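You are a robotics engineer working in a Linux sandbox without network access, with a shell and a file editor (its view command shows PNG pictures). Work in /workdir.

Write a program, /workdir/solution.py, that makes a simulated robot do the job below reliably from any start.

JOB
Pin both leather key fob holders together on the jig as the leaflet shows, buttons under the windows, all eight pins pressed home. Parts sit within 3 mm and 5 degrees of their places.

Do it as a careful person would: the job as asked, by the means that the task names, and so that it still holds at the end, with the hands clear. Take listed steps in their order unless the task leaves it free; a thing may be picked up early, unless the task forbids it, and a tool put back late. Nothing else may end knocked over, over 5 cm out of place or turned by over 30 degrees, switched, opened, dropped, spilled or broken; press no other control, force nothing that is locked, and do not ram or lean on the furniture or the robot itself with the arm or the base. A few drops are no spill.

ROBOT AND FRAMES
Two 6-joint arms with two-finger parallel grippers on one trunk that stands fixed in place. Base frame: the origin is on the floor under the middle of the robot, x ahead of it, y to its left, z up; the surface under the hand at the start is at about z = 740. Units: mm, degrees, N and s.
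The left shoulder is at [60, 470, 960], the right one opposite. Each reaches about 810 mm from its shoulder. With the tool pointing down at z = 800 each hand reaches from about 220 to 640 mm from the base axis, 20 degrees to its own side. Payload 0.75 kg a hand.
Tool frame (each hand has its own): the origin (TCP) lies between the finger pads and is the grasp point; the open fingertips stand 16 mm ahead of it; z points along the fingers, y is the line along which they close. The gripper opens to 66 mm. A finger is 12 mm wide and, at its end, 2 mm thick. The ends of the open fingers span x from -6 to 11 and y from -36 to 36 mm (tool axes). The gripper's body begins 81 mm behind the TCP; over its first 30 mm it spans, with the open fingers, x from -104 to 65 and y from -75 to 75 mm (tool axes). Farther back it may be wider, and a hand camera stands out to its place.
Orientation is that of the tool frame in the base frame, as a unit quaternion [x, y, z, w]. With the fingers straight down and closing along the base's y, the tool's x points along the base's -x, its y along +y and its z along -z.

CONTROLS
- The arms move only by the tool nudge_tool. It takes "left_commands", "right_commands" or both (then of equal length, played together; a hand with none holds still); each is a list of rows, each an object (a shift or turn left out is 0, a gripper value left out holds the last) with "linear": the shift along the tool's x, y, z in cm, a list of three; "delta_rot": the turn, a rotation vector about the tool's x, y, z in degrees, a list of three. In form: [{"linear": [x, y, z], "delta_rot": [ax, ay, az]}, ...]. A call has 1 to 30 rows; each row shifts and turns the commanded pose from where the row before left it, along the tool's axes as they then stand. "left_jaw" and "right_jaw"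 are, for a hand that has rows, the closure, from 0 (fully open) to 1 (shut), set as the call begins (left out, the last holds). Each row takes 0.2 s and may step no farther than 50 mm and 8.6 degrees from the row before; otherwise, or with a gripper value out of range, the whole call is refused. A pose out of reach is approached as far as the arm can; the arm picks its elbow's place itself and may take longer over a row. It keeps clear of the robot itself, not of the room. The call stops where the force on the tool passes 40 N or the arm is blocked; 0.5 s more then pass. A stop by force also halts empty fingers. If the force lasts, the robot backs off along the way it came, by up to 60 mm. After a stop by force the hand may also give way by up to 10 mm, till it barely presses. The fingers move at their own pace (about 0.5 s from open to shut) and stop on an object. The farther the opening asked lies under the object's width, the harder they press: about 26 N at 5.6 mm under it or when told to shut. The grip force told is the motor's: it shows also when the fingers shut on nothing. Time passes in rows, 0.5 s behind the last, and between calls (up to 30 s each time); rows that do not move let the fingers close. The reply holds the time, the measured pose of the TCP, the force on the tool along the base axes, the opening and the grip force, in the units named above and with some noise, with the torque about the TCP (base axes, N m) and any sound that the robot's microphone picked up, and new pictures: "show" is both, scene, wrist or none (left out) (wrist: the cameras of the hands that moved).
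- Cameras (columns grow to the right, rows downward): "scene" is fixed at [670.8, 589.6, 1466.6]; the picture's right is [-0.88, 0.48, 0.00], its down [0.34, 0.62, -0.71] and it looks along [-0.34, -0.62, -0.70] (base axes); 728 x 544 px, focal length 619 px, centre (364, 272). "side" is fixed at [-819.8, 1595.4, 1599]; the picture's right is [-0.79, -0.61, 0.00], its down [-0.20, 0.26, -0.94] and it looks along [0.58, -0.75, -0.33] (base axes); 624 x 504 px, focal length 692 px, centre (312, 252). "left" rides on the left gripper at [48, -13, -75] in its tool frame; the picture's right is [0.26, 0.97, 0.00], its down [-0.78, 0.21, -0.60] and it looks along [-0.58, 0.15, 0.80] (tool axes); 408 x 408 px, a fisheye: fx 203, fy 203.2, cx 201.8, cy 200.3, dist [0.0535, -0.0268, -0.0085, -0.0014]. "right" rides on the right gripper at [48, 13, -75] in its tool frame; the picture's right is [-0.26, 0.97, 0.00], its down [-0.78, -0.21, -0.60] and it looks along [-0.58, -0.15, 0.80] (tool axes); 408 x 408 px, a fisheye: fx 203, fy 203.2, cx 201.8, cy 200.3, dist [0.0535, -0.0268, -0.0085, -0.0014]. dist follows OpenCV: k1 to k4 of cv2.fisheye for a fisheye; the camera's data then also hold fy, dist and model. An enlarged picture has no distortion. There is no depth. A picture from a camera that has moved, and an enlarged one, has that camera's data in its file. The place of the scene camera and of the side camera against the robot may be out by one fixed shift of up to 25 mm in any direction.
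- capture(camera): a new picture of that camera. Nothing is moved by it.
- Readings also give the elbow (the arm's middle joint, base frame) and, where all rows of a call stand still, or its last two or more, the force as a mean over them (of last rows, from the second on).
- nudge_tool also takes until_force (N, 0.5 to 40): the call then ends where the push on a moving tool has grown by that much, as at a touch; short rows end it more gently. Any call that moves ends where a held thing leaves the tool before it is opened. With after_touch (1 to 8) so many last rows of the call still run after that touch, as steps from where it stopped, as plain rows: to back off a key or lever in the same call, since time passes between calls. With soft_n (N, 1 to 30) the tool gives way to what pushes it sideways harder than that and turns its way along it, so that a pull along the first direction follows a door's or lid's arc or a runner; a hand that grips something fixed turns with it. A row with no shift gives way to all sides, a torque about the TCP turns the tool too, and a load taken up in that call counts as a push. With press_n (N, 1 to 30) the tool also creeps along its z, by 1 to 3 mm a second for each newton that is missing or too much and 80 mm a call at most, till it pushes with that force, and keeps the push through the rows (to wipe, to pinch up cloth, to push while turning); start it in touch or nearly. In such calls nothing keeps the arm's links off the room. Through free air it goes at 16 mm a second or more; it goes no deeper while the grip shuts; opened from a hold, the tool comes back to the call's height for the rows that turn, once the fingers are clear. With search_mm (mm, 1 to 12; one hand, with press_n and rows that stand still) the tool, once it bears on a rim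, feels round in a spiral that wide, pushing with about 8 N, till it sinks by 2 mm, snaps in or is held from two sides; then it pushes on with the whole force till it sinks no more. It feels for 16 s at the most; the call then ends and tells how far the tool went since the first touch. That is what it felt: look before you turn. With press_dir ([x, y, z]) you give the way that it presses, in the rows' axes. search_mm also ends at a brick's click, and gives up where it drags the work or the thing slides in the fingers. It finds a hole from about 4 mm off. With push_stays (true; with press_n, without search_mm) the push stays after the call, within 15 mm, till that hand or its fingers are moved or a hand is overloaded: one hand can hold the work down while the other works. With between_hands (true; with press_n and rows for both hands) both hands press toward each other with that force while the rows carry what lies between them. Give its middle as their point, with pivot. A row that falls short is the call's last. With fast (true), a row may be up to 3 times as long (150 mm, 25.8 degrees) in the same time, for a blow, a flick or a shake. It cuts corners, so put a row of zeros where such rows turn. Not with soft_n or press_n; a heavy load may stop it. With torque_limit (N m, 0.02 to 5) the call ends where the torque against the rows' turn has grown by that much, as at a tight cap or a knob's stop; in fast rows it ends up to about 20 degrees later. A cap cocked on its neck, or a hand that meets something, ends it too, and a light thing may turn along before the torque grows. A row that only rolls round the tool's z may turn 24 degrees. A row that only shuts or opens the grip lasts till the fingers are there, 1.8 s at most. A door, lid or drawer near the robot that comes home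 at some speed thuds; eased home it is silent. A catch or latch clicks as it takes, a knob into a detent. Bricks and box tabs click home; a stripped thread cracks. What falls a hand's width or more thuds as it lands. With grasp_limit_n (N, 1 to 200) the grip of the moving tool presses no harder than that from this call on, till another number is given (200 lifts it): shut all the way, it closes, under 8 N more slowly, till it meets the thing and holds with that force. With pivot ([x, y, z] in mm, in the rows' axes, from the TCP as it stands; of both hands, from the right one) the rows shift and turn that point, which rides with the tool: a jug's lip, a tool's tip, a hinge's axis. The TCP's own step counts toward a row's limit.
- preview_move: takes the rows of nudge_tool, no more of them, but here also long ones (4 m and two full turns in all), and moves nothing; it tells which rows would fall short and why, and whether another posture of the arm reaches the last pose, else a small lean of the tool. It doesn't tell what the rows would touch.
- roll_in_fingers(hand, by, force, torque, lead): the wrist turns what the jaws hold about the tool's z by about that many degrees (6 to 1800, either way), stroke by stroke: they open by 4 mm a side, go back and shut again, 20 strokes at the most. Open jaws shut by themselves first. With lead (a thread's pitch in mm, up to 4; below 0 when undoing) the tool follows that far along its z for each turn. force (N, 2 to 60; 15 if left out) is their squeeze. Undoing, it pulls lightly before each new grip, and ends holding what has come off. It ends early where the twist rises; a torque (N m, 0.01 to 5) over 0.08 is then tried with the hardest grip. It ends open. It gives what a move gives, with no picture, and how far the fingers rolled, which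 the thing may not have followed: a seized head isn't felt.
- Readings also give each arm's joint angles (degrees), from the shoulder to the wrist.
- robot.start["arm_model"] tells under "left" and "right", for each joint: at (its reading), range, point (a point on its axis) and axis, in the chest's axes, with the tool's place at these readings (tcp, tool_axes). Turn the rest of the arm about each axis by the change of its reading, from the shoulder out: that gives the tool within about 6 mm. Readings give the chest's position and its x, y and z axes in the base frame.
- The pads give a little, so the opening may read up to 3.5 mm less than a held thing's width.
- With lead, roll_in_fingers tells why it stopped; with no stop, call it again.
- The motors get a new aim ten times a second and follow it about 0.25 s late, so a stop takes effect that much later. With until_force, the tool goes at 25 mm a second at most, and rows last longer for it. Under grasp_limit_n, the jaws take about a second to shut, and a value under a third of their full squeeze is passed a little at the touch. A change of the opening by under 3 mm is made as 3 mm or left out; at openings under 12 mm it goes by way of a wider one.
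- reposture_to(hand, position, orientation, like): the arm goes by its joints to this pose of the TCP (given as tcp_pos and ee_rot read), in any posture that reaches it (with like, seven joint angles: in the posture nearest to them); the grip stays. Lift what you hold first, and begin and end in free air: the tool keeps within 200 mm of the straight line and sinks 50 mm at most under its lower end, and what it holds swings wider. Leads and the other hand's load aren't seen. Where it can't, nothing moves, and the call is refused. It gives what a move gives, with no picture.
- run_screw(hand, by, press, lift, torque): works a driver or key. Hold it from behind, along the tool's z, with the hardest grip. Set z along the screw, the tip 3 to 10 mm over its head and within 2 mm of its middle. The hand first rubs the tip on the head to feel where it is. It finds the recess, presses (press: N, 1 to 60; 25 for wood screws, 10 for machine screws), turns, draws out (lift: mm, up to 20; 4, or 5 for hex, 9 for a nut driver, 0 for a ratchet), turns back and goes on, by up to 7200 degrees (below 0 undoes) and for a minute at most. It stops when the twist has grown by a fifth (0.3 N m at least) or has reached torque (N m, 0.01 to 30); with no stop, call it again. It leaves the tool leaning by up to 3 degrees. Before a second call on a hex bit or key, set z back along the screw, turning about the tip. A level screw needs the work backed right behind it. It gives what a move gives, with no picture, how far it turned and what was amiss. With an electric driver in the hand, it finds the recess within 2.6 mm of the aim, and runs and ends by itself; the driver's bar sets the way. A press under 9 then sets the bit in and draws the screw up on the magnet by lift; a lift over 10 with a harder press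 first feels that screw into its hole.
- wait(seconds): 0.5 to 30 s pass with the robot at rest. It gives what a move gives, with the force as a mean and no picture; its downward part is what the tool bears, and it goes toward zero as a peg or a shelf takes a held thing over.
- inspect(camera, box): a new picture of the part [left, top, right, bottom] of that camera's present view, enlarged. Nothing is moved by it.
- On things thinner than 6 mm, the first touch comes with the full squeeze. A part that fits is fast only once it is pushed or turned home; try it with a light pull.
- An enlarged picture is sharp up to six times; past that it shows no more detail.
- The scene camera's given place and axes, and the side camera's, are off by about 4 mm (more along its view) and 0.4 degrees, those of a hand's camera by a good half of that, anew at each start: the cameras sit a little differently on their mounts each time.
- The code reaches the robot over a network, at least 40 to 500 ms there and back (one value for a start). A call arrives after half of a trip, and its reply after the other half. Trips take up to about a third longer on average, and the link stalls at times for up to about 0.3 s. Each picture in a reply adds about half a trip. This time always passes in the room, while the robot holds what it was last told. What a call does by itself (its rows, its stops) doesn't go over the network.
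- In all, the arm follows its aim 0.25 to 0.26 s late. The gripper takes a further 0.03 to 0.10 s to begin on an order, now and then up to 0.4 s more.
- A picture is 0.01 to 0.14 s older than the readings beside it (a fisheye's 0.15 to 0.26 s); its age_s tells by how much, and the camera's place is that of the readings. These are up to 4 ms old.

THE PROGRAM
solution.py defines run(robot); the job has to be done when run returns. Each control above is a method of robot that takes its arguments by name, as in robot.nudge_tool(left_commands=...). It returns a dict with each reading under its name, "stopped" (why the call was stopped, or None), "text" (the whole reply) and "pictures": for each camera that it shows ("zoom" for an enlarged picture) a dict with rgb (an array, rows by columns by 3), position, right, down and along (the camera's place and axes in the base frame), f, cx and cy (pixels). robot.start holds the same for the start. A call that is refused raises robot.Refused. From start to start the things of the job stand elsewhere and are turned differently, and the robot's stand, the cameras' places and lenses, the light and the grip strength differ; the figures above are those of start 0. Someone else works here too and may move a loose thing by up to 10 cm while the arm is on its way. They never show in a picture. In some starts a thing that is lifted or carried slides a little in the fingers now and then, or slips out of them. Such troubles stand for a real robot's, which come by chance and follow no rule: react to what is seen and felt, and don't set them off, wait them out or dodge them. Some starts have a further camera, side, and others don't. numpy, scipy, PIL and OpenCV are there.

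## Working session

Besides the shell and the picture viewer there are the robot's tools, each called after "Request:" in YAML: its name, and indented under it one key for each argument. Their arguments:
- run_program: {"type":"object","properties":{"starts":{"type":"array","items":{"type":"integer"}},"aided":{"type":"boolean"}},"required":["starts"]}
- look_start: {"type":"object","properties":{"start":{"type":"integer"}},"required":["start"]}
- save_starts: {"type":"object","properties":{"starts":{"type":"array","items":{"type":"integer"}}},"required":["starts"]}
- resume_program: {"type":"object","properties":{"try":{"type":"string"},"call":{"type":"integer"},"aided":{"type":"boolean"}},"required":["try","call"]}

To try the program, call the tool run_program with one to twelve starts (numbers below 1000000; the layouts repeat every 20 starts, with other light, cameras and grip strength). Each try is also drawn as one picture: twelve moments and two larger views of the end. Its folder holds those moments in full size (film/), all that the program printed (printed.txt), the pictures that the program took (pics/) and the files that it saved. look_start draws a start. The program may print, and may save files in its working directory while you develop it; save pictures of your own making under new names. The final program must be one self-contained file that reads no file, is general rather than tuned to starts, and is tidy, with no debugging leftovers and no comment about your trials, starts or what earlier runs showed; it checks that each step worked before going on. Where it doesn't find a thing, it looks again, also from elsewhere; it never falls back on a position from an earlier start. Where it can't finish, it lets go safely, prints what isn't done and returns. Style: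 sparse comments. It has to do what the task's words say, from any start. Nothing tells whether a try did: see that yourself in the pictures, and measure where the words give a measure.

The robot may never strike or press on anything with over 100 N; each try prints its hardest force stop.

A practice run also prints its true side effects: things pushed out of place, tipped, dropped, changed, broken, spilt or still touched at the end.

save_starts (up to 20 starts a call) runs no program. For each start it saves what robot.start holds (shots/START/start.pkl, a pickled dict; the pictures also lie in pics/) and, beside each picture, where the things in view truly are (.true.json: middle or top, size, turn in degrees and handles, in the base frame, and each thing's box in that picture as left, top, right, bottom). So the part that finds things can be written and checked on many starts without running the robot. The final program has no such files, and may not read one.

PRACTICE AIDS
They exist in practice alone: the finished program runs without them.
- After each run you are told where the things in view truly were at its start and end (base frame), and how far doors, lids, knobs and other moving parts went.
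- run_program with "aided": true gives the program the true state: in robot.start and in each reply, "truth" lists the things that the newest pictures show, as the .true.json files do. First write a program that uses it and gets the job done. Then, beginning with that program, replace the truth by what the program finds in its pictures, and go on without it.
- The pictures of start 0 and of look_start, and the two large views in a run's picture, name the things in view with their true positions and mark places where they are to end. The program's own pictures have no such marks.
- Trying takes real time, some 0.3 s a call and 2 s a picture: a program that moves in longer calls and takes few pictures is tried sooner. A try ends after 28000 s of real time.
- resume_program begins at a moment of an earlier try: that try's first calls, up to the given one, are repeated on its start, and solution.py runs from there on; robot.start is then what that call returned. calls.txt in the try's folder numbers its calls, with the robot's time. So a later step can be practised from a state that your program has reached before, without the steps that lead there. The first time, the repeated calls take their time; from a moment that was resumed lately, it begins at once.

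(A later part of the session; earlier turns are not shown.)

```bash
cd /workdir; cat src/c_vision.py src/e_bench.py
```

```text
# ---------------------------------------------------------------- fitting the model to pictures

class View:
    """A picture with its lens, and the camera's pose as read and as it is now believed to be."""

    def __init__(self, picture):
        self.rgb = np.asarray(picture["rgb"]).astype(np.float32)
        self.size = np.array(self.rgb.shape[1::-1])
        self.focal = np.array([picture["f"], picture.get("fy", picture["f"])], float)
        self.centre = np.array([picture["cx"], picture["cy"]], float)
        self.dist = picture["dist"] if picture.get("model") == "fisheye" else None
        u, _, vt = np.linalg.svd(np.column_stack([picture["right"], picture["down"], picture["along"]]))
        self.read = pose(picture["position"], u @ vt)
        self.pose = self.read.copy()

    def bend(self, angle):
        k, a2 = self.dist, angle * angle
        return angle * (1 + a2 * (k[0] + a2 * (k[1] + a2 * (k[2] + a2 * k[3]))))

    def project(self, X):
        """Pixels of points in the base frame, and whether each is in the picture."""
        X = (np.asarray(X, float) - self.pose[:3, 3]) @ self.pose[:3, :3]
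        side = np.hypot(X[..., 0], X[..., 1]) + 1e-9
        angle = np.arctan2(side, X[..., 2])
        capped = np.minimum(angle, 1.3)
        radius = np.tan(capped) if self.dist is None else self.bend(capped)
        uv = X[..., :2] * (radius / side)[..., None] * self.focal + self.centre
        return uv, (angle < 1.08) & np.all((uv > 3) & (uv < self.size - 3), axis=-1)

    def rays(self, uv):
        """Unit rays through pixels, in the base frame."""
        xy = (np.asarray(uv, float) - self.centre) / self.focal
        radius = np.linalg.norm(xy, axis=-1) + 1e-9
        if self.dist is None:
            angle = np.arctan(radius)
        else:
            table = np.linspace(0, 1.3, 400)
            angle = np.interp(radius, self.bend(table), table)
        d = np.concatenate([xy * (np.sin(angle) / radius)[..., None], np.cos(angle)[..., None]], axis=-1)
        return d @ self.pose[:3, :3].T

    def on_plane(self, uv, z):
        d = self.rays(uv)
        return self.pose[:3, 3] + d * ((z - self.pose[2, 3]) / np.minimum(d[..., 2], -1e-3))[..., None]

    def sample(self, uv):
        uv = (uv - 0.5).astype(np.float32)
        return cv2.remap(self.rgb, uv[..., 0], uv[..., 1], cv2.INTER_LINEAR, borderMode=cv2.BORDER_REPLICATE)


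def cast(bodies, origin, rays):
    """What each ray meets first: distance, number of the body, expected log colour."""
    depth, owner, colour = np.full(len(rays), np.inf), np.full(len(rays), -1), np.zeros((len(rays), 3))
    for k, body in enumerate(bodies):
        R = body.pose[:3, :3]
        o, d = (origin - body.at) @ R, rays @ R
        for solid in body.shape.solids:
            to = solid.centre - o
            i = np.flatnonzero(to @ to - np.maximum(d @ to, 0) ** 2 < solid.radius ** 2)
            if len(i):
                t, normal = solid.hit(o, d[i])
                first = t < depth[i]
                i = i[first]
                depth[i], owner[i] = t[first], k
                shade = 0.0 if solid.smooth else 0.4 * (np.clip(normal[first] @ R[2], 0, 1)[:, None] - 1)
                colour[i] = LOG_COLOUR[solid.colour] + shade
    return depth, owner, colour


def silhouette(solid, eye):
    local = (solid.points - eye) @ frame_along(solid.centre - eye)
    flat = (1000 * local[:, :2] / np.maximum(local[:, 2:], 1)).astype(np.float32)
    return along_loop(solid.points[cv2.convexHull(flat, returnPoints=False)[:, 0]], 0.6)


TONE = np.array([[1 / 3, 1 / 3, 1 / 3], [1, -1, 0], [0, 1, -1]]) / np.array([[0.25], [0.1], [0.1]])


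class Edges:
    """Visible edge points of some bodies in a view, each with a search line across it."""

    def __init__(self, view, bodies, scene, reach, spacing=5.0):
        self.view, eye = view, view.pose[:3, 3]
        X, D, ink, size, who, line = [], [], [], [], [], []
        for body in bodies:
            lines = body.shape.lines + [silhouette(s, apply(inv(body.pose), eye)) + (None, 99)
                                        for s in body.shape.solids if s.smooth]
            for n, (points, directions, mark, extent) in enumerate(lines):
                X.append(apply(body.pose, points))
                D.append(directions @ body.pose[:3, :3].T)
                ink.append(np.broadcast_to(np.nan if mark is None else mark, (len(points), 3)))
                size.append(np.full(len(points), extent))
                who.append(np.full(len(points), scene.index(body)))
                line.append(np.full(len(points), n))
        X, D, ink, size, who, line = (np.concatenate(a) for a in (X, D, ink, size, who, line))
        uv, seen = view.project(X)
        marked = ~np.isnan(ink[:, 0])
        distance = np.linalg.norm(X - eye, axis=1)
        seen &= size * view.focal[0] / distance > 7
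        run = np.cumsum(np.minimum(np.linalg.norm(np.diff(uv, axis=0, prepend=uv[:1]), axis=1)
                                   * np.where(marked, 2, 1), spacing) / spacing).astype(int)
        i = np.flatnonzero(seen & (np.diff(run, prepend=-1) > 0))
        X, D, ink, who, line, uv, marked, distance = (a[i] for a in (X, D, ink, who, line, uv, marked, distance))
        tangent = unit(view.project(X + 0.05 * D)[0] - uv)
        across = np.column_stack([tangent[:, 1], -tangent[:, 0]])
        inward = view.project(X + 0.05 * np.cross(UP, D))[0] - uv
        across[marked & (np.sum(inward * across, 1) < 0)] *= -1
        n = len(X)
        depth, owner, colour = cast(scene, eye, view.rays(np.vstack([uv + 1.5 * across, uv - 1.5 * across])))
        depth, owner = depth.reshape(2, n), owner.reshape(2, n)
        step = np.where(marked[:, None], ink, colour[:n]) - colour[n:]
        slack = 1.5 + 6 * distance / view.focal[0]
        mine = (owner == who) & (np.abs(depth - distance) < np.where(marked, slack, slack + 5))
        keep = mine.any(0) & (depth.min(0) > distance - slack - np.where(marked, 0, 5)) & (owner.min(0) >= 0)
        keep &= np.linalg.norm(step @ TONE.T, axis=1) > 0.5
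        self.X, self.uv, self.across, self.tangent = X[keep], uv[keep], across[keep], tangent[keep]
        self.who, self.line, self.marked = who[keep], line[keep], marked[keep]
        self.offsets = np.arange(-reach, reach + 1.0)
        if keep.any():
            self.measure(step[keep] @ TONE.T)

    def __len__(self):
        return len(self.X)

    def measure(self, expected):
        """How well each place on each search line matches the expected change of colour."""
        t = np.arange(self.offsets[0] - 2, self.offsets[-1] + 3)
        line = self.uv[:, None] + t[None, :, None] * self.across[:, None]
        side = np.where(self.marked, 0.4, 1.2)[:, None, None] * self.tangent[:, None]
        rgb = sum(self.view.sample(line + k * side) for k in (-1, 0, 1)) / 3
        tone = np.log(rgb + 6) @ TONE.T
        change = tone[:, 4:] - tone[:, :-4]
        strength = np.linalg.norm(expected, axis=1)[:, None]
        agree = np.einsum("ntc,nc->nt", change, expected) / strength
        cosine = agree / (np.linalg.norm(change, axis=2) + 1e-6)
        self.score = np.clip(agree / np.maximum(0.6 * strength, 0.8), 0, 1) * np.clip(cosine, 0, 1) ** 2
        slope = np.linalg.norm(rgb[:, 2:] - rgb[:, :-2], axis=2)
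        before, middle, after = slope[:, :-2], slope[:, 1:-1], slope[:, 2:]
        peak = (middle >= before) & (middle > after)
        self.places = self.offsets + np.where(peak, 0.5 * (before - after) / np.minimum(before - 2 * middle + after, -1e-6), 0)
        self.peaks = np.where(peak, self.score, 0)

    def jacobian(self, centre):
        """Pixels across the edge for each mm and degree that the points move about centre."""
        g = np.column_stack([np.sum((self.view.project(self.X + 0.05 * e)[0] - self.uv) * self.across, 1) / 0.05
                             for e in np.eye(3)])
        return np.hstack([g, np.radians(np.cross(self.X - centre, g))])


def search(edges, J, spread, rng):
    """The motion, within the prior's spread, that lays most edge points on matching edges."""
    score, reach = np.vstack([e.score for e in edges]), int(edges[0].offsets[-1])
    pick = rng.permutation(len(J))[:450]
    score, A = score[pick].astype(np.float32), (J[pick] @ spread).astype(np.float32)
    rows = np.arange(len(A))[None]
    mean, root = np.zeros(spread.shape[1]), np.eye(spread.shape[1])
    for _ in range(9):
        width = float(np.clip(0.3 * np.sqrt(np.median(np.sum((A @ root) ** 2, 1))), 0.7, 6))
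        field = cv2.GaussianBlur(cv2.dilate(score, np.ones((1, 2 * int(width) + 1))), (0, 1), width)
        field[:, [0, -1]] = field.mean(1, keepdims=True)
        z = mean + rng.standard_normal((700, len(mean))) @ root.T
        index = np.clip(np.rint(z.astype(np.float32) @ A.T), -reach, reach).astype(int) + reach
        merit = field[rows, index].mean(1) - 0.003 * np.sum(z * z, 1)
        best = z[np.argsort(-merit)[:35]]
        mean, root = best.mean(0), np.linalg.cholesky(1.3 * np.cov(best.T) + 1e-6 * np.eye(len(mean)))
    return mean


class Fit:
    """Outcome of a fit: share of edge points matched, their number, and the pose's information."""

    def __init__(self, share=0.0, count=0, information=None, centre=None):
        self.share, self.count, self.centre = share, count, centre
        self.information = np.zeros((6, 6)) if information is None else information


def fit(views, bodies, scene, centre, spread, move, rounds=3):
    """Finds the motion of the bodies against the views; move(M) carries out each step of it.

    The columns of spread are one standard deviation of the motion (shift, turn about centre).
    """
    rng = np.random.default_rng(0)
    total, result = np.zeros(spread.shape[1]), Fit()
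    for k in range(rounds):
        reach = 5
        if k < rounds - 1:
            probe = [Edges(v, bodies, scene, 1, 15) for v in views]
            wander = [np.linalg.norm(e.jacobian(centre) @ spread, axis=1) for e in probe if len(e)]
            if not wander:
                return Fit()
            reach = int(np.clip(2.5 * np.percentile(np.concatenate(wander), 80) / 4 ** k, 5, 90))
        edges = [e for e in (Edges(v, bodies, scene, reach) for v in views) if len(e)]
        if sum(map(len, edges)) < 8:
            return Fit()
        J = np.vstack([e.jacobian(centre) for e in edges])
        places, peaks = np.vstack([e.places for e in edges]), np.vstack([e.peaks for e in edges])
        A, rows = J @ spread, np.arange(len(J))
        z = search(edges, J, spread / 4 ** k, rng) / 4 ** k if reach > 6 else np.zeros(len(total))
        for width in (3, 2.5, 2, 1.5, 1.2, 1, 1):
            miss = places - (A @ z)[:, None]
            liking = peaks / (1 + (miss / width) ** 2) ** 2
            j = liking.argmax(1)
            w = 0.3 * liking[rows, j]
            z = np.linalg.solve((A.T * w) @ A + np.eye(len(z)), (A.T * w) @ places[rows, j] - total)
        total += z
        move(twist(spread @ z, centre))
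        matched = (np.abs(miss[rows, j]) < 1.5) & (peaks[rows, j] > 0.25)
        result = Fit(matched.mean(), int(matched.sum()), (J.T * w) @ J, centre)
    return result


def spread_of(shift, angle):
    return np.diag(np.r_[np.broadcast_to(shift, 3), np.broadcast_to(angle, 3)].astype(float))


def fit_camera(views, bodies, scene, centre, spread, rounds=3, riders=()):
    """Moves the views, and the bodies that ride with them, until they see the bodies where they are."""
    def move(M):
        for thing in (*views, *riders):
            thing.pose = inv(M) @ thing.pose
    return fit(views, bodies, scene, centre, spread, move, rounds)


def fit_body(views, body, scene, spread, rounds=3, centre=None):
    def move(M):
        body.pose = M @ body.pose
    others = [b for b in scene if b is not body]
    return fit(views, [body], others + [body], body.at.copy() if centre is None else centre, spread, move, rounds)


def board_colour(view, scene):
    """The log colour of the board in this picture, which everything else is judged against."""
    uv = (np.mgrid[0:1:40j, 0:1:40j].reshape(2, -1).T * 0.9 + 0.05) * view.size
    colour = cast(scene, view.pose[:3, 3], view.rays(uv))[2]
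    seen = np.log(view.sample(uv[None])[0] + 6) - colour
    on_board = np.all(np.abs(colour) < 0.01, axis=1) & view.project(view.pose[:3, 3] + view.rays(uv))[1]
    return np.median(seen[on_board] if on_board.sum() > 20 else seen, axis=0)


def spot(view, body, scene, low, high):
    """Poses between two corners on the bench where the picture has the body's colour in the body's form."""
    cell, solid = 1.5, body.shape.solids[0]
    level = body.at[2] + solid.centre[2] * body.pose[2, 2]
    x, y = np.meshgrid(np.arange(low[0], high[0], cell), np.arange(low[1], high[1], cell), indexing="ij")
    uv, seen = view.project(np.stack([x, y, np.full(x.shape, level)], -1))
    off = np.log(view.sample(uv) + 6) - board_colour(view, scene) - LOG_COLOUR[solid.colour]
    yellower = off[..., 1] - off[..., 2]
    if solid.colour == "brass":
        yellower = np.minimum(yellower - 0.1, 0)
    unlike = (off.mean(-1) / 0.6) ** 2 + ((off[..., 0] - off[..., 1]) / 0.2) ** 2 + (yellower / 0.25) ** 2
    likeness = (np.exp(-unlike / 2) * seen).astype(np.float32)
    for known in scene:
        if known.kind == "pin" or known.kind in LAYERS:
            cover = np.zeros(x.shape, np.uint8)
            for part in known.shape.solids:
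                rays = apply(known.pose, part.points) - view.pose[:3, 3]
                on_level = view.pose[:2, 3] + rays[:, :2] * (level - view.pose[2, 3]) / np.minimum(rays[:, 2:], -1)
                cv2.fillConvexPoly(cover, cv2.convexHull(((on_level - low)[:, ::-1] / cell).astype(np.int32)), 1)
            likeness[cv2.dilate(cover, np.ones((5, 5))) > 0] *= 0 if known.kind == body.kind else 0.6

    n = int(np.linalg.norm(solid.points, axis=1).max() / cell) + 12
    grid = np.mgrid[-n:n + 1, -n:n + 1, 0:1].reshape(3, -1).T * cell
    scores, yaws = [], np.arange(0, 360, 15)
    for yaw in yaws:
        turned = Body(body.kind, body.shape, pose(R=rot_z(yaw) @ body.pose[:3, :3]))
        _, owner, colour = cast([turned], 1000 * UP, unit(grid - 1000 * UP))
        hue = colour - LOG_COLOUR[solid.colour]
        inside = ((owner == 0) & (np.ptp(hue, axis=1) < 0.01)).reshape(2 * n + 1, -1).astype(np.float32)
        around = cv2.dilate(inside, np.ones((9, 9))) - cv2.dilate(inside, np.ones((3, 3)))
        scores.append(cv2.filter2D(likeness, -1, inside / inside.sum() - around / around.sum()))
    best = np.max(scores, axis=0)
    if solid.colour == "brass":
        too_wide = cv2.blur(likeness, (25, 25)) > 0.3
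        best[cv2.dilate(too_wide.astype(np.uint8), np.ones((31, 31))) > 0] *= 0.3
    while best.max() > 0.18:
        i, j = np.unravel_index(best.argmax(), best.shape)
        yaw = yaws[np.argmax([s[i, j] for s in scores])]
        yield pose([x[i, j], y[i, j], body.at[2]], rot_z(yaw) @ body.pose[:3, :3])
        best[np.hypot(x - x[i, j], y - y[i, j]) < 0.6 * solid.radius + 5] = 0


# ---------------------------------------------------------------- what is where

LYING = rot_y(90)


def sure(result, share=0.5, count=30):
    return result.share >= share and result.count >= count


class Bench:
    """The model of the bench, kept in step with what the cameras see."""

    def __init__(self, robot):
        self.robot = robot
        self.arms = [Arm(robot, "left"), Arm(robot, "right")]
        self.board = Body("board", board_shape(), pose())
        self.jig = Body("jig", jig_shape(), pose([-9, 0, NEST_Z]))
        self.fixed = [self.board, self.jig] + [Body("rack", rack_shape(), pose([-120, 279 * k, BOARD_Z])) for k in (1, -1)]
        self.fixed.append(Body("rests", rests_shape(), pose()))
        self.leaflet = Body("leaflet", leaflet_shape(), pose([190, -70, TABLE_Z + 2]))
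        self.platform = Body("platform", platform_shape(), pose())
        self.parts = {}
        for k, colour in LEATHER.items():
            for kind, shape, y, z in (("plain shell", plain_shape(colour), 155, 765), ("welt", welt_shape(), 243, 759),
                                      ("window shell", window_shape(colour), 331, 759)):
                self.parts[kind, k] = Body(kind, shape, pose([35, k * y, z]), k)
        self.loose = list(self.parts.values())
        for k, colour in REMOTE.items():
            self.parts["remote", k] = Body("remote", remote_shape(colour), pose([0, 0, BOARD_Z + 8.9]), k)
        self.pin_shape = pin_shape()

    @property
    def pins(self):
        return [body for body in self.loose if body.kind == "pin"]

    def bodies(self, arm=None):
        resting = [b for b in self.loose if all(b is not a.held for a in self.arms)]
        return self.fixed + [self.leaflet, self.platform] + resting + (arm.riders() if arm else [])

    def place_of(self, kind, side):
        return self.jig.pose @ pose([0, side * NEST_Y, LAYERS[kind]])

    def terrain(self, without=None):
        return Terrain([b for b in self.bodies() if b is not without])

    # ---- pictures

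    def picture(self, arm, around=None):
        """A new picture from the hand: the whole of it, or enlarged around some points."""
        if around is None:
            view = View(self.robot.capture(camera=arm.side)["pictures"][arm.side])
        else:
            arm.lens.pose = arm.pose @ arm.camera
            uv = arm.lens.project(around)[0]
            half = np.clip(np.ptp(uv, axis=0).max() / 2, 34, 150)
            middle = np.clip((uv.min(0) + uv.max(0)) / 2, half, arm.lens.size - half)
            box = [int(v) for v in (*(middle - half), *(middle + half))]
            view = View(self.robot.inspect(camera=arm.side, box=box)["pictures"]["zoom"])
        view.pose = arm.pose @ arm.camera
        return view

    def look(self, arm, around=None, skip=None, insist=True):
        """Takes a wide picture, and a close one if asked, and learns from them where the hand is."""
        marks = [b for b in self.bodies() if b in self.fixed or (b.kind in LAYERS and b is not skip)]
        arm.note(self.robot.wait(seconds=0.5))
        views = [self.picture(arm)]
        if not self.register(arm, views, marks, (0.7, 4, 10) if insist else (0.7, 2)) and insist:
            raise Trouble(f"the {arm.side} camera can't make out the bench")
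        if around is not None:
            views.append(self.picture(arm, around() if callable(around) else around))
        return views

    def sharpen(self, arm, views, marks):
        """Learns from a close picture just where the hand is against these marks."""
        calibration, scene, T = arm.calibration, self.bodies(arm), arm.pose
        calibration.doubt(0.3)
        result = fit_camera(views[1:], marks, scene, T[:3, 3], calibration.spread(arm.q), 3, arm.riders())
        if sure(result, 0.45, 30):
            calibration.learn(arm.q, views[1].pose @ inv(arm.camera), result.information)
        for view in views:
            view.pose = arm.pose @ arm.camera

    def register(self, arm, views, marks, doubts):
        calibration = arm.calibration
        for doubt in doubts:
            calibration.doubt(doubt)
            scene, T = self.bodies(arm), arm.pose
            result = fit_camera(views, marks, scene, T[:3, 3], calibration.spread(arm.q), 4, arm.riders())
            if sure(result, 0.45, 60) or sure(result, 0.8, 30):
                calibration.learn(arm.q, views[0].pose @ inv(arm.camera), result.information)
                return True
            for view in views:
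                view.pose = T @ arm.camera
        return False

    def measure_fingers(self, arm):
        """Finds how the camera sits against the fingertips."""
        tips = apply(arm.pose, box((-8, 14), (-40, 40), (2, 18)))
        view = self.picture(arm, tips)
        scene, T = self.bodies(arm), arm.pose
        result = fit_camera([view], arm.fingers, scene, view.pose[:3, 3].copy(), spread_of(2.5, 0.25), 4)
        if not sure(result, 0.5, 80):
            raise Trouble(f"the {arm.side} camera can't make out its fingers")
        arm.camera = inv(T) @ view.pose

    def measure_hold(self, arm, views):
        """Finds how the held thing sits in the fingers. Returns whether it could."""
        body, before = arm.held, arm.hold
        for shift, angle in ((1.5, 3), (5, 12)):
            arm.hold = before
            scene, T = self.bodies(arm), arm.pose
            spread = np.kron(np.eye(2), T[:3, :3]) @ spread_of([shift, 0.5, shift], [0.5 * angle, angle, 0.5 * angle])
            if sure(fit_body(views, body, scene, spread, 4, apply(T, PAD)), 0.55, 25):
                arm.hold = inv(T) @ body.pose
                return True
        return False

    # ---- finding things

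    def find_kit(self, view):
        """Finds the board with its kit in a picture, wherever it lies in front of the robot."""
        kit, best = self.fixed + self.loose, (Fit(), view.read)
        starts = [(x, y, 0) for x in range(380, 661, 40) for y in range(-160, 161, 40)]
        for start in sorted(starts, key=lambda p: math.dist(p, (500, -40, 0))):
            view.pose = shifted(view.read, -np.array(start))
            result = fit_camera([view], kit, kit, self.jig.at, spread_of([20, 20, 12], [0.5, 0.5, 3]), 4)
            if result.count > best[0].count:
                best = result, view.pose
            if sure(result, 0.6, 200):
                break
        if not sure(best[0], 0.4, 150):
            return False
        M = view.read @ inv(best[1])
        M = pose([*apply(M, BOARD_Z * UP)[:2], 0], rot_z(yaw_of(M)))
        for body in kit + [self.leaflet]:
            body.pose = M @ body.pose
        view.pose = M @ best[1]
        return True

    def find_leaflet(self, views):
        tries = []
        for x in (160, 195, 230):
            for y in range(-200, 121, 64):
                self.leaflet.pose = self.board.pose @ pose([x, y, TABLE_Z + 2])
                spread = spread_of([18, 30, 0.1], [0.01, 0.01, 5])
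                tries.append((fit_body(views, self.leaflet, self.bodies(), spread).count, self.leaflet.pose))
        self.leaflet.pose = max(tries, key=lambda t: t[0])[1]

    def refit(self, arm, views, body, shift, angle, rounds=3):
        """Fits a thing that lies about, within the freedom that its lying leaves it."""
        level = abs(lean_of(body.pose) - 90 * (body.kind == "pin")) < 2
        tilt = (1 if body.kind == "pin" else 0.3 + 0.1 * angle) if level else 0.7 * angle
        spread = spread_of([shift, shift, 0.3 + (0.05 if level else 0.4) * shift], [tilt, tilt, angle])
        return fit_body(views, body, self.bodies(arm), spread, rounds)

    def guesses(self, body, place, view):
        """The ways in which a thing spotted at this place may be lying."""
        terrain, eye, rind = self.terrain(body), view.pose[:3, 3], rind_of(body.shape)
        ray, turns = unit(place[:3, 3] - eye), [place[:3, :3], rot_z(180) @ place[:3, :3]]
        near = apply(place, np.vstack([rind, rind * [-1, -1, -1]]) * 1.2)
        floor = terrain.under(near)
        if np.ptp(floor) > 3:
            uphill = np.r_[(floor - floor.mean()) @ near[:, :2], 0]
            for R, angle in [(R, angle) for R in turns for angle in (14, 30)]:
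                turns.append(turn(angle * unit(np.cross(-R[:, 2] if body.kind == "pin" else uphill, UP))) @ R)
        poses = []
        for R in turns + [rot_y(180)] * (body.kind == "pin"):
            for dx, dy in ((0, 0), (-6, -6), (-6, 6), (6, -6), (6, 6)):
                at = place[:3, 3]
                for _ in range(2):
                    z = terrain.lowered(body.shape, pose(at + [dx, dy, 0], R))[2, 3]
                    at = eye + ray * (z - eye[2]) / ray[2]
                if all(M[1] is not R or abs(M[0][2] - z) > 4 for M in poses):
                    poses.append((at, R))
        return [pose(at, R) for at, R in poses]

    def confirm(self, arm, body, place, wide):
        """Looks closely at a place where a thing was spotted, and puts it in the model if it is there."""
        before, body.pose = body.pose, place
        radius = np.linalg.norm(corners_of(body) - body.at, axis=1).max()
        view = self.picture(arm, body.at + radius * np.vstack([np.eye(3), -np.eye(3)]))
        tries = []
        for body.pose in self.guesses(body, place, wide):
            result = self.refit(arm, [view], body, 3, 9, 4)
            tries.append((result.count * result.share, result, body.pose))
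        _, result, body.pose = max(tries, key=lambda t: t[0])
        twin = any(b is not body and b.kind == body.kind and math.dist(b.at, body.at) < 9 for b in self.loose)
        if twin or not sure(result, 0.5, 25):
            body.pose = before
            return False
        if body not in self.loose:
            self.loose.append(body)
        return True

    def seek(self, arm, view, body, most=1):
        """Looks in a wide picture for a thing that is not in the model, or for more pins."""
        rest = {"pin": 752, "remote": BOARD_Z + 8.9, "plain shell": 760}.get(body.kind, 755)
        probe = Body(body.kind, body.shape, pose([0, 0, rest], LYING if body.kind == "pin" else np.eye(3)))
        scene, eye, misses = self.bodies(arm), view.pose[:3, 3], 0
        for place in spot(view, probe, scene, *(self.board.at[:2] + [[-260, -520], [260, 520]])):
            ray = unit(place[:3, 3] - eye)
            first = scene[cast(scene, eye, ray[None])[1][0]]
            if first.kind in ("finger", "palm", "platform", "leaflet") or ray[2] > -0.55:
                continue
            if any(np.linalg.norm(np.cross(b.at - eye, ray)) < 8 for b in self.loose if b.kind == body.kind):
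                continue
            if self.confirm(arm, body, place, view):
                body, most = Body("pin", self.pin_shape, pose()), most - 1
            else:
                misses += 1
            if most == 0 or misses == (5 if probe.kind == "pin" else 2):
                return

    @property
    def missing(self):
        return [body for body in self.parts.values() if body not in self.loose]

    def seek_missing(self, arm, view):
        for body in self.missing:
            self.seek(arm, view, body)
        if len(self.pins) < 8:
            self.seek(arm, view, Body("pin", self.pin_shape, pose()), 8 - len(self.pins))
```

```bash
cd /workdir; cat src/f_plan.py
```

```text
# ---------------------------------------------------------------- choosing grasps and ways

# For each way to pinch a part: the fingers' turn on it, the width, the height of their lowest corner, a cost.
PINCHES = {"plain shell": [(0, 58, -0.7, 0)], "welt": [(0, 58, 0.6, 0)], "window shell": [(0, 41.5, 3.7, 0)],
           "remote": [(0, 35, -1.5, 0), (90, 58, -1.5, 3)]}
STOP_COST, DEAD_END_COST = 12, 40


def grid(*ranges):
    return [a.ravel().astype(float) for a in np.meshgrid(*ranges, indexing="ij")]


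class Grasps:
    """Poses of the tool in a thing's own axes, each with the width pinched, the opening and a cost."""

    def __init__(self, tools, width, opening, cost):
        self.tools = tools
        self.width, self.opening, self.cost = (a + np.zeros(tools.shape[:-2]) for a in (width, opening, cost))

    def __getitem__(self, i):
        return Grasps(self.tools[i], self.width[i], self.opening[i], self.cost[i])


def part_grasps(kind):
    reach = {"remote": 6, "window shell": 12}.get(kind, 24)
    alongs, sways = ((-1, 0, 1), (-30, -15, 0, 15, 30)) if kind == "remote" else ((-1, -0.5, 0, 0.5, 1), [0])
    way, tilt, roll, along, sway, wide = grid(range(len(PINCHES[kind])), range(-55, 56, 5), (0, 180), alongs, sways, (1, 0))
    yaw, width, low, cost = np.array(PINCHES[kind])[way.astype(int)].T
    across = hinge(2, yaw) @ hinge(0, sway)
    R = across @ hinge(1, 180 - tilt) @ hinge(2, roll)
    a = np.radians(tilt)
    tip = np.column_stack([along * reach - 4 * (kind == "welt") + 2 * np.sin(a), 0 * a, low + 5 * np.abs(np.sin(a))])
    view = np.abs(tilt + np.where(roll > 0, -25, 25))
    cost = cost + view / 25 + np.abs(along) * 1.5 + 2 * (1 - wide)
    return Grasps(pose(np.einsum("nij,nj->ni", across, tip) - R @ PAD, R), width,
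                  np.minimum(width + np.where(wide, 14, 5), 66), cost)


def pin_grasps(bends, rolls):
    """The fingers take the head, and point along the needle or off it by bend."""
    bend, roll, depth, wide = grid(bends, rolls, (3.2, 2), (1, 0))
    R = hinge(1, 180 - bend) @ hinge(2, roll)
    cost = np.abs(bend - 58) / 15 + 2 * (3.2 - depth) + 2 * (1 - wide)
    return Grasps(pose(-np.einsum("nij,nj->ni", R, PAD - np.outer(depth, UP)), R), 12.2, np.where(wide, 23, 17), cost)


@functools.lru_cache(None)
def grasps_for(kind, last_leg):
    if kind != "pin":
        return part_grasps(kind)
    if last_leg:
        return pin_grasps((35, 45, 52, 60), [180])
    return pin_grasps((35, 45, 52, 60, 68, 76, 90, 105, 120, 135, 150), (0, 180))


def touches(rolls):
    """The shut fingertips from all sides, with their lowest point on the origin."""
    heading, tilt, roll = grid(range(0, 360, 15), range(0, 51, 10), rolls)
    R = tool_axes(heading, tilt, roll)
    lowest = PAD - np.sign(R[:, 2].round(3)) * [5, 1.5, 0]
    return Grasps(pose(-np.einsum("nij,nj->ni", R, lowest), R), 0, 0, np.abs(tilt - 12) / 15 + np.abs(roll - 180) / 90)


def spun_like(place, other):
    """A pin's pose, spun about its own axis to be as near as can be to another."""
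    x = place[:3, :3].T @ other[:3, 0]
    return place @ pose(R=rot_z(math.degrees(math.atan2(x[1], x[0]))))


def variants(body, place):
    """All the poses that come to the same for this thing."""
    if body.kind != "pin":
        return place[None]
    return spun_like(place, pose(R=LYING)) @ pose(R=hinge(2, np.arange(0.0, 360, 10)))


def strain(arm, T):
    """A cost for tool poses that rises near the arm's limits; also the hover above must be in reach."""
    cost, down = np.full(T.shape[:-2], np.inf), T[..., 2, 2] < -0.15
    room = np.minimum(*(arm.chain.room(arm.calibration.joints_for(shifted(T[down], h * UP))) for h in (0, 40)))
    cost[down] = np.where(room > 5, (np.maximum(24 - room, 0) / 8) ** 2, np.inf)
    return cost + 12 * np.abs(T[..., 2, 1])


def cheapest(arm, terrain, T, opening, cost=0.0, slack=0.2):
    """For each row of tool poses, the cost and the number of the best that is in reach and clear."""
    cost, opening, rows = cost + strain(arm, T), np.broadcast_to(opening, T.shape[:2]), np.arange(len(T))
    checked = np.isinf(cost)
    while True:
        best = cost.argmin(1)
        i = np.flatnonzero(~checked[rows, best])
        if not len(i):
            return cost[rows, best], best
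        j = best[i]
        clear, wider = (terrain.clearance(arm, T[i, j], opening[i, j], k) for k in (0, 2))
        cost[i, j] += np.where(clear > -slack, (wider < clear - 2) + 3 * np.maximum(-clear, 0), np.inf)
        checked[i, j] = True


def free_places(bench, terrain, body):
    """Poses in which the thing can lie on the board, well clear of all else."""
    x, y, yaw = grid((-135, -105, -75, -45, 0, 45, 80), range(-320, 321, 40), range(0, 360, 30))
    R = LYING if body.kind == "pin" else np.eye(3)
    rind = rind_of(body.shape)
    places = bench.board.pose @ pose(np.column_stack([x, y, 0 * x + BOARD_Z - (rind @ R[2]).min()]), hinge(2, yaw) @ R)
    points = rind[::len(rind) // 60] @ np.swapaxes(places[:, :3, :3], 1, 2) + places[:, None, :3, 3]
    return places[(terrain.under(points, 6).max(1) < BOARD_Z + 1) & (terrain.under(points).min(1) > BOARD_Z - 1)]


class Leg:
    """One carry of a thing: from source to place, which is its goal or else a stop on the way."""

    def __init__(self, cost, arm, body, grasp, source, place, last):
        self.cost, self.arm, self.body, self.grasp = cost, arm, body, grasp
        self.source, self.place, self.last = source, place, last


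class Planner:
    """Finds the next leg that brings one of some like things to a goal."""

    def __init__(self, bench, bodies, goal):
        self.bench, self.bodies, like = bench, bodies, bodies[0]
        self.goals, self.last_grasps = variants(like, goal), grasps_for(like.kind, True)
        self.here, self.there = bench.terrain(), Terrain(bench.bodies() + [Body(like.kind, like.shape, goal)])
        self.around = {body: bench.terrain(body) if body.kind == "pin" else self.here for body in bodies}

    def reach(self, arm, terrain, places, grasps, extra=0.0, slack=0.2):
        return cheapest(arm, terrain, places @ grasps.tools[:, None], grasps.opening[:, None], extra, slack)

    def finishes(self):
        return {arm: self.reach(arm, self.there, self.goals, self.last_grasps) for arm in self.bench.arms}

    def stops(self):
        """Free places on the board, each with the cost of going on from there."""
        places = free_places(self.bench, self.here, self.bodies[0])
        onward = np.full(len(places), DEAD_END_COST, float)
        for arm, (finish, _) in self.finishes.items():
            cost = finish + self.last_grasps.cost
            good = np.argsort(cost)[:8]
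            grasps = self.last_grasps[good]
            onward = np.minimum(onward, cheapest(arm, self.here, places[:, None] @ grasps.tools, grasps.opening, cost[good])[0])
        return places, onward + STOP_COST + np.linalg.norm(places[:, :2, 3] - self.bench.jig.at[:2], axis=1) / 200

    def leg(self, arm, body, grasps, last, slack):
        sources, start = variants(body, body.pose), 0.0
        if arm.held is not body:
            start, source = self.reach(arm, self.around[body], sources, grasps, 0.0, slack)
        cost = grasps.cost + start
        good = np.argsort(cost)[:min(np.isfinite(cost).sum(), 10000 if last else 60)]
        if not len(good):
            return None
        places, extra = (self.goals, 0.0) if last else self.stops
        end, place = self.reach(arm, self.there if last else self.here, places, grasps[good], extra, slack)
        k = np.argmin(cost[good] + end)
        source = None if arm.held is body else sources[source[good[k]]]
        return Leg(cost[good[k]] + end[k], arm, body, grasps[good[k]], source, places[place[k]], last)

    def best(self, choices, slacks):
        for slack in slacks:
            legs = []
            for last in (True, False):
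                if last or not any(leg.cost < STOP_COST + 3 for leg in legs):
                    legs += filter(None, (self.leg(arm, body, grasps, last, slack) for arm, body, grasps in choices(last)))
            if any(np.isfinite(leg.cost) for leg in legs):
                return min(legs, key=lambda leg: leg.cost)
        return None

    def fetch(self):
        return self.best(lambda last: [(arm, body, grasps_for(body.kind, last))
                                       for arm in self.bench.arms for body in self.bodies], (0.2, 0.8))

    def go_on(self, arm, opening, may_finish):
        """The leg for what the hand holds, as it holds it."""
        grasps = Grasps(inv(arm.hold)[None], arm.gap, opening, 0)
        return self.best(lambda last: [(arm, arm.held, grasps)] * (may_finish or not last), (1.5, 4, 10))


def best_touch(bench, terrain, points, rolls):
    """The cost, the arm and the pose about the origin for shut fingertips that can touch all these points."""
    tips, found = touches(rolls), []
    for arm in bench.arms:
        cost = tips.cost + sum(cheapest(arm, terrain, shifted(tips.tools, p)[:, None], 0)[0] for p in points)
        found.append((cost.min(), arm, tips.tools[cost.argmin()]))
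    return min(found, key=lambda f: f[0])


def plan_drag(bench, body, avoid):
    """How a fingertip on a hemmed-in thing can draw it into the open: cost, arm, tool, start and shift."""
    terrain, rind = bench.terrain(body), apply(body.pose, rind_of(body.shape))
    knob = apply(body.pose, [-10 * (body.kind == "remote"), 0, 0])
    top = rind[np.argmax(rind[:, 2] - 0.15 * np.linalg.norm(rind[:, :2] - knob[:2], axis=1))]
    options, floor = [], rind[:, 2].min()
    for shift in hinge(2, np.arange(0.0, 360, 30))[:, :, 0] * 28:
        blocked = max((terrain.under(rind + k * shift) - rind[:, 2]).max() for k in (0.2, 0.4, 0.7))
        near = [np.minimum(terrain.under(knob + k * shift, level) - floor, 25) for k in (0.5, 0.9) for level in (5, 6, 7)]
        tried = sum(np.dot(unit(shift), unit(other)) > 0.8 for other in avoid)
        options.append((4 * np.clip(blocked - 1, 0, 8) + np.abs(near).mean() + 6 * tried + shift[0] / 28, shift))
    found = []
    for worth, shift in sorted(options, key=lambda o: o[0])[:3]:
        cost, arm, tool = best_touch(bench, terrain, [top, top + shift], (90, 180, 270))
        found.append((cost + worth, arm, tool, top, shift))
    return min(found, key=lambda f: f[0])


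def travel(bench, arm, q, **options):
    """Goes to these joint angles, lifting the arm at its shoulder wherever the way is not clear."""
    load = apply(arm.hold, rind_of(arm.held.shape)) if arm.held else ()
    steps = np.array([arm.q] + arm.line(arm.q, q, 20))
    ends = arm.calibration.true_pose(steps)
    reach = np.linalg.norm(ends[:, :2, 3] - arm.chain.shoulder[:2], axis=1)
    clear = bench.terrain().clearance(arm, ends, 66 if not arm.held else arm.gap, 3, load)
    lift = np.degrees(np.maximum(20 - clear, 0) / reach)
    lift = np.maximum.reduce([lift, np.r_[lift[1:], 0], np.r_[0, lift[:-1]]])
    steps[:, 1] -= lift
    path = list(steps[int(lift[0] == 0):]) + [q] * bool(lift[-1])
    if arm.follow(path, **options):
        raise Trouble(f"the {arm.side} arm was stopped on its way")
```

```bash
cd /workdir; cat src/g_job.py
```

```text
# ---------------------------------------------------------------- the job

GATES = {"plain shell": 5.5, "remote": 7, "welt": 11, "window shell": 8}  # how high a part is lined up
HOVER = 14
TIP = np.array([0, 0, PIN_TIP])
NEEDLE, SNAP = PIN_COLLAR - PIN_TIP, 4.5
LOOKOUTS = [(-100, 190), (-100, 0), (110, 0), (110, 190), (110, 360), (-100, 380), (0, 100), (-190, 300), (0, 480)]


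class Job:
    def __init__(self, robot):
        self.robot, self.bench = robot, Bench(robot)
        self.active, self.opening, self.lost_at = None, 66, None
        self.pinned, self.pressed, self.drags = {}, set(), {}

    def park(self, arm):
        q = arm.chain.inverse(pose([340, arm.sign * 470, 1010], tool_axes(0, 10, -90 * arm.sign)))
        travel(self.bench, arm, q)

    def use(self, arm):
        """One arm works at a time; the other waits at its side."""
        if self.active not in (None, arm):
            self.park(self.active)
        self.active = arm

    def hover(self, arm, x, y, height=1000):
        """Puts the camera over a place on the board, looking down, as nearly as the arm reaches."""
        self.use(arm)
        eye = apply(self.bench.board.pose, [x, y, height])
        out = eye[:2] - arm.chain.shoulder[:2]
        for short in range(0, 400, 20):
            R = tool_axes(math.degrees(math.atan2(out[1], out[0])) + 35 * arm.sign, 35, 180)
            q = arm.calibration.joints_for(pose(eye - np.r_[short * unit(out), 0] - R @ arm.camera[:3, 3], R))
            if arm.chain.room(q) > 8:
                break
        travel(self.bench, arm, q, opening=66)

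    def survey(self):
        bench = self.bench
        for arm in bench.arms:
            q = arm.chain.inverse(pose([340, arm.sign * 470, 1040], tool_axes(0, 10, -90 * arm.sign)))
            arm.follow([q], opening=66)
        scene = View(self.robot.capture(camera="scene")["pictures"]["scene"])
        if not bench.find_kit(scene):
            raise Trouble("the kit was not found")
        bench.find_leaflet([scene])
        for arm in bench.arms:
            for n, (x, y) in enumerate(((0, 290), (0, 80), (-170, 80), (-170, 290))):
                self.hover(arm, x, arm.sign * y)
                view = bench.look(arm)[0]
                if n == 0:
                    bench.measure_fingers(arm)
                    view = bench.look(arm)[0]
                bench.seek_missing(arm, view)
        bench.platform.pose = pose(np.mean([arm.calibration.x[18:21] for arm in bench.arms], axis=0))
        self.search()

    def search(self, enough=None, near=None):
        """Looks for what is missing, round where it was last seen and then all over the bench."""
        bench = self.bench
        places = [(x, k * y, k) for k in (-1, 1) for x, y in LOOKOUTS]
        if near is not None:
            x, y, _ = apply(inv(bench.board.pose), near)
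            places = [(x + dx, y + dy, self.active.sign) for dx, dy in ((-20, 0), (-70, -70), (-70, 70), (60, 0))] + places
        for x, y, sign in places:
            if enough() if enough else not bench.missing and len(bench.pins) == 8:
                return
            arm = bench.arms[sign < 0]
            self.hover(arm, x, y, 960)
            bench.seek_missing(arm, bench.look(arm, insist=False)[0])

    def lose(self, body, why):
        self.bench.loose.remove(body)
        self.lost_at = body.at
        raise Trouble(f"the {body} {why}")

    # ---- steering

    def line_up(self, arm, T, points, gate, tolerance):
        """Brings points of the tool to gate mm over their places at T, always coming from above."""
        centre = np.mean(points, axis=0)
        for n in range(5):
            aside, above = arm.miss(T, points)
            if aside < tolerance + 0.05 * n and abs(above - gate) < 1.2:
                return
            turned = np.linalg.norm(gap_between(arm.pose, T)[3:] * [0.4, 0.4, 1])
            if above < gate + 1 + aside or turned > tolerance + 0.3:
                path = arm.straight(shifted(T, (gate + 22) * UP)) + [arm.calibration.joints_for(shifted(T, (gate + 13) * UP))]
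                if arm.follow(path, free=above > gate - 2):
                    raise Trouble(f"the {arm.side} hand met something")
            arm.sink(centre, apply(T, centre) + gate * UP)

    def steer(self, arm, see, gate, tolerance):
        """Lines the hand up till new pictures agree. see() gives its goal, and the points of it that matter."""
        for n in range(7):
            T, points = see()
            aside, above = arm.miss(T, points)
            if aside < tolerance + 0.4 + 0.06 * n and abs(above - gate) < 2.5:
                return T, points
            self.line_up(arm, T, points, gate, tolerance)
        raise Trouble(f"the {arm.side} hand could not be lined up")

    def rise(self, arm, height=25):
        start = arm.pose
        arm.follow([arm.calibration.joints_for(shifted(start, h * UP)) for h in np.linspace(0, height, 4)[1:]], free=False)

    def push(self, arm, point, goal, limit):
        """Pushes the point straight down toward goal, harder as it is held up, to the force that limit(height) allows.

        Returns how high over goal it got.
        """
        force, above = 0.0, (apply(arm.pose, point) - goal)[2]
        for _ in range(30):
            if above < 0.6 or force > limit(above):
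                break
            arm.trim(point, goal + max(above - 2.5, -1) * UP, 0.9, 0.7, force)
            before, above = above, (apply(arm.pose, point) - goal)[2]
            if before - above < 0.9:
                force += 1.5 + 0.15 * force
        for force in np.arange(force - 12, 0, -12).tolist() + [0] * (force > 2):
            arm.trim(point, goal + above * UP, 0.9, 0, force)
        return above

    # ---- picking up and putting down

    def spy(self, arm, body):
        """Looks at a thing that lies under the hand, and brings its pose up to date."""
        views, before = self.bench.look(arm, lambda: corners_of(body, 4), body, False), body.pose
        for shift, angle in ((3, 4), (7, 12)):
            if sure(self.bench.refit(arm, views, body, shift, angle, 4), 0.5, 30):
                body.pose = spun_like(body.pose, before) if body.kind == "pin" else body.pose
                return
            body.pose = before
        self.lose(body, "is no longer where it was")

    def pick(self, leg):
        bench, arm, body, tool, opening = self.bench, leg.arm, leg.body, leg.grasp.tools, leg.grasp.opening
        self.use(arm)
        body.pose, terrain = leg.source, bench.terrain(body)
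        gate = np.clip(1 - bench.terrain().clearance(arm, (body.pose @ tool)[None], opening, 4)[0], 5, 22)
        travel(bench, arm, arm.calibration.joints_for(shifted(body.pose @ tool, (gate + HOVER) * UP)), opening=opening)

        def see():
            self.spy(arm, body)
            if np.isinf(cheapest(arm, terrain, (body.pose @ tool)[None, None], opening, slack=3)[0][0]):
                raise Trouble(f"the {body} has shifted")
            return body.pose @ tool, [PAD + [0, k * opening / 3, 0] for k in (1, -1)]

        tolerance = min(0.3 * (opening - leg.grasp.width), 1.2)
        T, _ = self.steer(arm, see, gate, tolerance)
        arm.sink(PAD, apply(T, PAD) + 0.3 * UP, 0)
        arm.home_in(PAD, apply(T, PAD), tolerance, 0.6, 0)
        arm.set_jaws(0)
        if abs(arm.gap + 1.5 - leg.grasp.width) > 3:
            arm.set_jaws(opening)
            raise Trouble(f"the fingers missed the {body}")
        arm.held, arm.hold, self.opening = body, inv(arm.pose) @ body.pose, opening
        arm.hold[1, 3] = inv(tool)[1, 3]
        self.rise(arm)

    def watch(self, arm, leg, lift, points, marks):
        """Carries the held thing to lift mm over its place; returns a function that sees where the hand must go."""
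        bench, body = self.bench, arm.held
        travel(bench, arm, arm.calibration.joints_for(shifted(leg.place @ inv(arm.hold), (lift + HOVER) * UP)))
        terrain = bench.terrain()

        def see():
            views = bench.look(arm, lambda: np.vstack([corners_of(arm.riders()[-1], 4), marks]), insist=leg.last)
            seen = bench.measure_hold(arm, views)
            if leg.last:
                if not seen:
                    raise Trouble(f"the {body} can't be made out in the fingers")
                bench.sharpen(arm, views, [b for b in bench.bodies() if b.kind != "pin"])
            T = leg.place @ inv(arm.hold)
            if np.isinf(cheapest(arm, terrain, T[None, None], self.opening, slack=12 - 9 * leg.last)[0][0]):
                raise Trouble(f"the {body} has slid in the fingers")
            return T, apply(arm.hold, points)
        return see

    def release(self, arm):
        arm.riders()
        arm.set_jaws(self.opening)
        arm.held = None
        self.rise(arm)

    def put(self, leg):
        arm, body = leg.arm, leg.body
        gate, tolerance = (GATES[body.kind], 0.45) if leg.last else (6, 2)
        corners = [(x, y, 0) for x, y in HOLES] if leg.last else [(0, 0, 0)]
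        see = self.watch(arm, leg, gate, corners, corners_of(Body(body.kind, body.shape, leg.place), 4))
        for n in range(4):
            T, points = self.steer(arm, see, gate, tolerance)
            centre = np.mean(points, axis=0)
            arm.sink(centre, apply(T, centre) + 0.6 * UP, 0)
            aside, above = arm.miss(T, points)
            if n == 3 or (aside < tolerance + 0.15 + 0.1 * n and above < 2):
                break
            self.line_up(arm, T, points, gate, tolerance)
        self.release(arm)
        body.pose = shifted(body.pose, (leg.place[2, 3] - body.at[2]) * UP)
        if leg.last:
            self.examine(arm, body)

    def examine(self, arm, body):
        """Measures how a part sits on the jig."""
        bench, before = self.bench, body.pose
        views = bench.look(arm, corners_of(body, 6), body)
        bench.sharpen(arm, views, bench.fixed)
        for shift, angle in ((1.5, 2), (5, 8)):
            if sure(fit_body(views, body, bench.bodies(arm), spread_of(shift, angle), 4), 0.6, 100):
                return
            body.pose = before
        self.lose(body, "is not where it was put")

    def drag(self, bodies):
        """Draws one of these things into the open with a fingertip on its top."""
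        bench = self.bench
        plans = [(plan_drag(bench, body, self.drags.get(body, [])), body) for body in bodies]
        (cost, arm, tool, top, shift), body = min(plans, key=lambda p: p[0][0])
        if np.isinf(cost):
            raise Trouble(f"the {body} is out of reach")
        self.drags.setdefault(body, []).append(shift)
        self.use(arm)
        travel(bench, arm, arm.calibration.joints_for(shifted(tool, top + 20 * UP)), opening=40)
        point, before = inv(tool)[:3, 3], body.at
        self.spy(arm, body)
        top = top + body.at - before
        arm.set_jaws(0)
        self.line_up(arm, shifted(tool, top), [point], 2, 1)
        arm.trim(point, top, 1, 0, 2.5)
        for k in (0.25, 0.5, 0.75, 1):
            arm.trim(point, top + k * shift, 1, 0, 2.5)
        self.rise(arm)
        arm.set_jaws(40)
        body.pose = shifted(body.pose, 0.6 * shift)
        self.spy(arm, body)

    def next_leg(self, bodies, goal, may_finish=True):
        """Has one of these things in hand, and returns where it goes next."""
        arm = self.active
        if arm.held:
            leg = Planner(self.bench, [arm.held], goal).go_on(arm, self.opening, may_finish)
            if leg is None:
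                raise Trouble(f"there is no place for the {arm.held}")
            return leg
        leg = Planner(self.bench, bodies, goal).fetch()
        if leg is None:
            self.drag(bodies)
        else:
            self.pick(leg)
        return leg

    def recover(self, trouble):
        """After a step that went wrong: gets clear, and notes whether the hand has lost its load."""
        arm = self.active
        print(f"Trying again: {trouble}.")
        arm.note(self.robot.wait(seconds=0.5))
        if arm.held and arm.gap < 4:
            self.lost_at = arm.riders()[-1].at
            self.bench.loose.remove(arm.held)
            arm.held = None
        self.rise(arm, 15)

    # ---- the leaflet's steps

    def seated(self, body, tolerance):
        place = self.bench.place_of(body.kind, body.side)
        corners = [(x, y, 0) for x, y in HOLES]
        off = apply(body.pose, corners) - apply(place, corners)
        aside = np.hypot(off[:, 0], off[:, 1]).max()
        if body.kind == "remote":
            return aside < 3.5 and off[:, 2].mean() < 0.9 and lean_of(body.pose) < 3.5
        return aside < (1.6 if body.kind == "plain shell" else tolerance) and off[:, 2].max() < 2

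    def lay(self, body):
        bench, goal, puts, troubles = self.bench, self.bench.place_of(body.kind, body.side), 0, 0
        for _ in range(16):
            try:
                self.search(lambda: body in bench.loose, self.lost_at)
                if body not in bench.loose:
                    break
                leg = self.next_leg([body], goal, troubles < 3)
                if leg:
                    self.put(leg)
                    puts, troubles = puts + leg.last, 0
                    if leg.last and self.seated(body, 0.75 + 0.15 * puts):
                        return
            except Trouble as trouble:
                troubles += 1
                self.recover(trouble)
        raise Trouble(f"the {body} could not be laid on the jig")

    def home_of(self, hole):
        side, x, y = hole
        return self.bench.place_of("window shell", side) @ pose([x, y, FLANGE - PIN_COLLAR])

    def insert(self, leg, hole, aim):
        """Feeds the held pin into its hole with a light push, and lets go once it is through the leather."""
        bench, arm, pin, home = self.bench, leg.arm, leg.body, self.home_of(hole)
        layers = [bench.parts[kind, hole[0]] for kind in ("plain shell", "welt", "window shell")]
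        middle = np.average([apply(b.pose, [*hole[1:], 0]) for b in layers], 0, (1, 2, 3))
        mouth = np.r_[middle[:2] + aim, home[2, 3] + PIN_COLLAR]
        leg.place = shifted(leg.place, mouth - apply(home, PIN_COLLAR * UP))
        see = self.watch(arm, leg, NEEDLE - SNAP + 2, [TIP], mouth + box((-16, 16), (-16, 16), [0]))
        _, (tip,) = self.steer(arm, see, NEEDLE - SNAP + 2, 0.35)
        above = self.push(arm, tip, mouth - (NEEDLE - SNAP) * UP, lambda left: 5.5 if left > 11.5 else 7.5)
        if above > 4.5:
            raise Trouble(f"the pin was held up {NEEDLE - SNAP - above:.0f} mm into its hole")
        self.release(arm)
        pin.pose = spun_like(shifted(home, (SNAP + max(above, 0)) * UP), pin.pose)
        views = bench.look(arm, corners_of(pin, 10), pin)
        result = fit_body(views, pin, bench.bodies(arm), spread_of([0.5, 0.5, 3], [2, 2, 0.01]), 4, mouth)
        if not sure(result, 0.5, 30) or math.dist(apply(pin.pose, TIP)[:2], mouth[:2]) > 2.5:
            self.lose(pin, "does not stand in its hole")
        self.pinned[hole] = pin

    def pin_up(self):
        bench = self.bench
        tries = {(side, x, y): 0 for x, y in HOLES for side in (1, -1)}
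        troubles = 0

        def spare():
            return [pin for pin in bench.pins if pin not in self.pinned.values()]

        for _ in range(80):
            holes = [hole for hole in tries if hole not in self.pinned]
            if not holes:
                return
            try:
                if not self.active.held and (self.lost_at is not None or not spare()):
                    self.search(None, self.lost_at)
                    self.lost_at = None
                if not spare():
                    break
                hole = min(holes, key=lambda h: tries[h] // 3)
                leg = self.next_leg(spare(), shifted(self.home_of(hole), SNAP * UP), troubles < 4)
                if leg and leg.last:
                    n, tries[hole] = tries[hole], tries[hole] + 1
                    self.insert(leg, hole, 0.7 * (n > 1) * rot_z(137 * n)[:2, 0])
                elif leg:
                    self.put(leg)
                troubles = 0
            except Trouble as trouble:
                troubles += 1
                self.recover(trouble)
        raise Trouble(f"{8 - len(self.pinned)} of the pins could not be set")

    def press(self, hole):
        """Presses a pin home with the shut fingertips."""
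        bench, pin, home = self.bench, self.pinned[hole], self.home_of(hole)
        end = apply(home, PIN_TOP * UP)
        top = end + (pin.at - home[:3, 3])[2] * UP
        _, arm, tool = best_touch(bench, bench.terrain(pin), [end], [180])
        self.use(arm)
        point = inv(tool)[:3, 3]
        travel(bench, arm, arm.calibration.joints_for(shifted(tool, top + HOVER * UP)), opening=0)
        bench.look(arm)
        self.line_up(arm, shifted(tool, top), [point], 2, 0.8)
        arm.sounds.clear()
        above = self.push(arm, point, end - 3 * UP, lambda left: 0 if "snap" in arm.sounds and left < 5 else 33) - 3
        self.rise(arm)
        if above > 1.8:
            pin.pose = shifted(home, above * UP)
            raise Trouble(f"a pin stands {above:.0f} mm proud")
        pin.pose = home
        if above < -2.2 and "snap" not in arm.sounds:
            self.lose(self.pinned.pop(hole), "is not in its hole")
        self.pressed.add(hole)

    def work(self):
        self.survey()
        for kind in LAYERS:
            for side in (1, -1):
                self.lay(self.bench.parts[kind, side])
        for _ in range(4):
            self.pin_up()
            for hole in sorted(self.pinned.keys() - self.pressed):
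                try:
                    self.press(hole)
                except Trouble as trouble:
                    self.recover(trouble)
            if len(self.pressed) == 8:
                return
        raise Trouble(f"{8 - len(self.pressed)} of the pins could not be pressed home")
```

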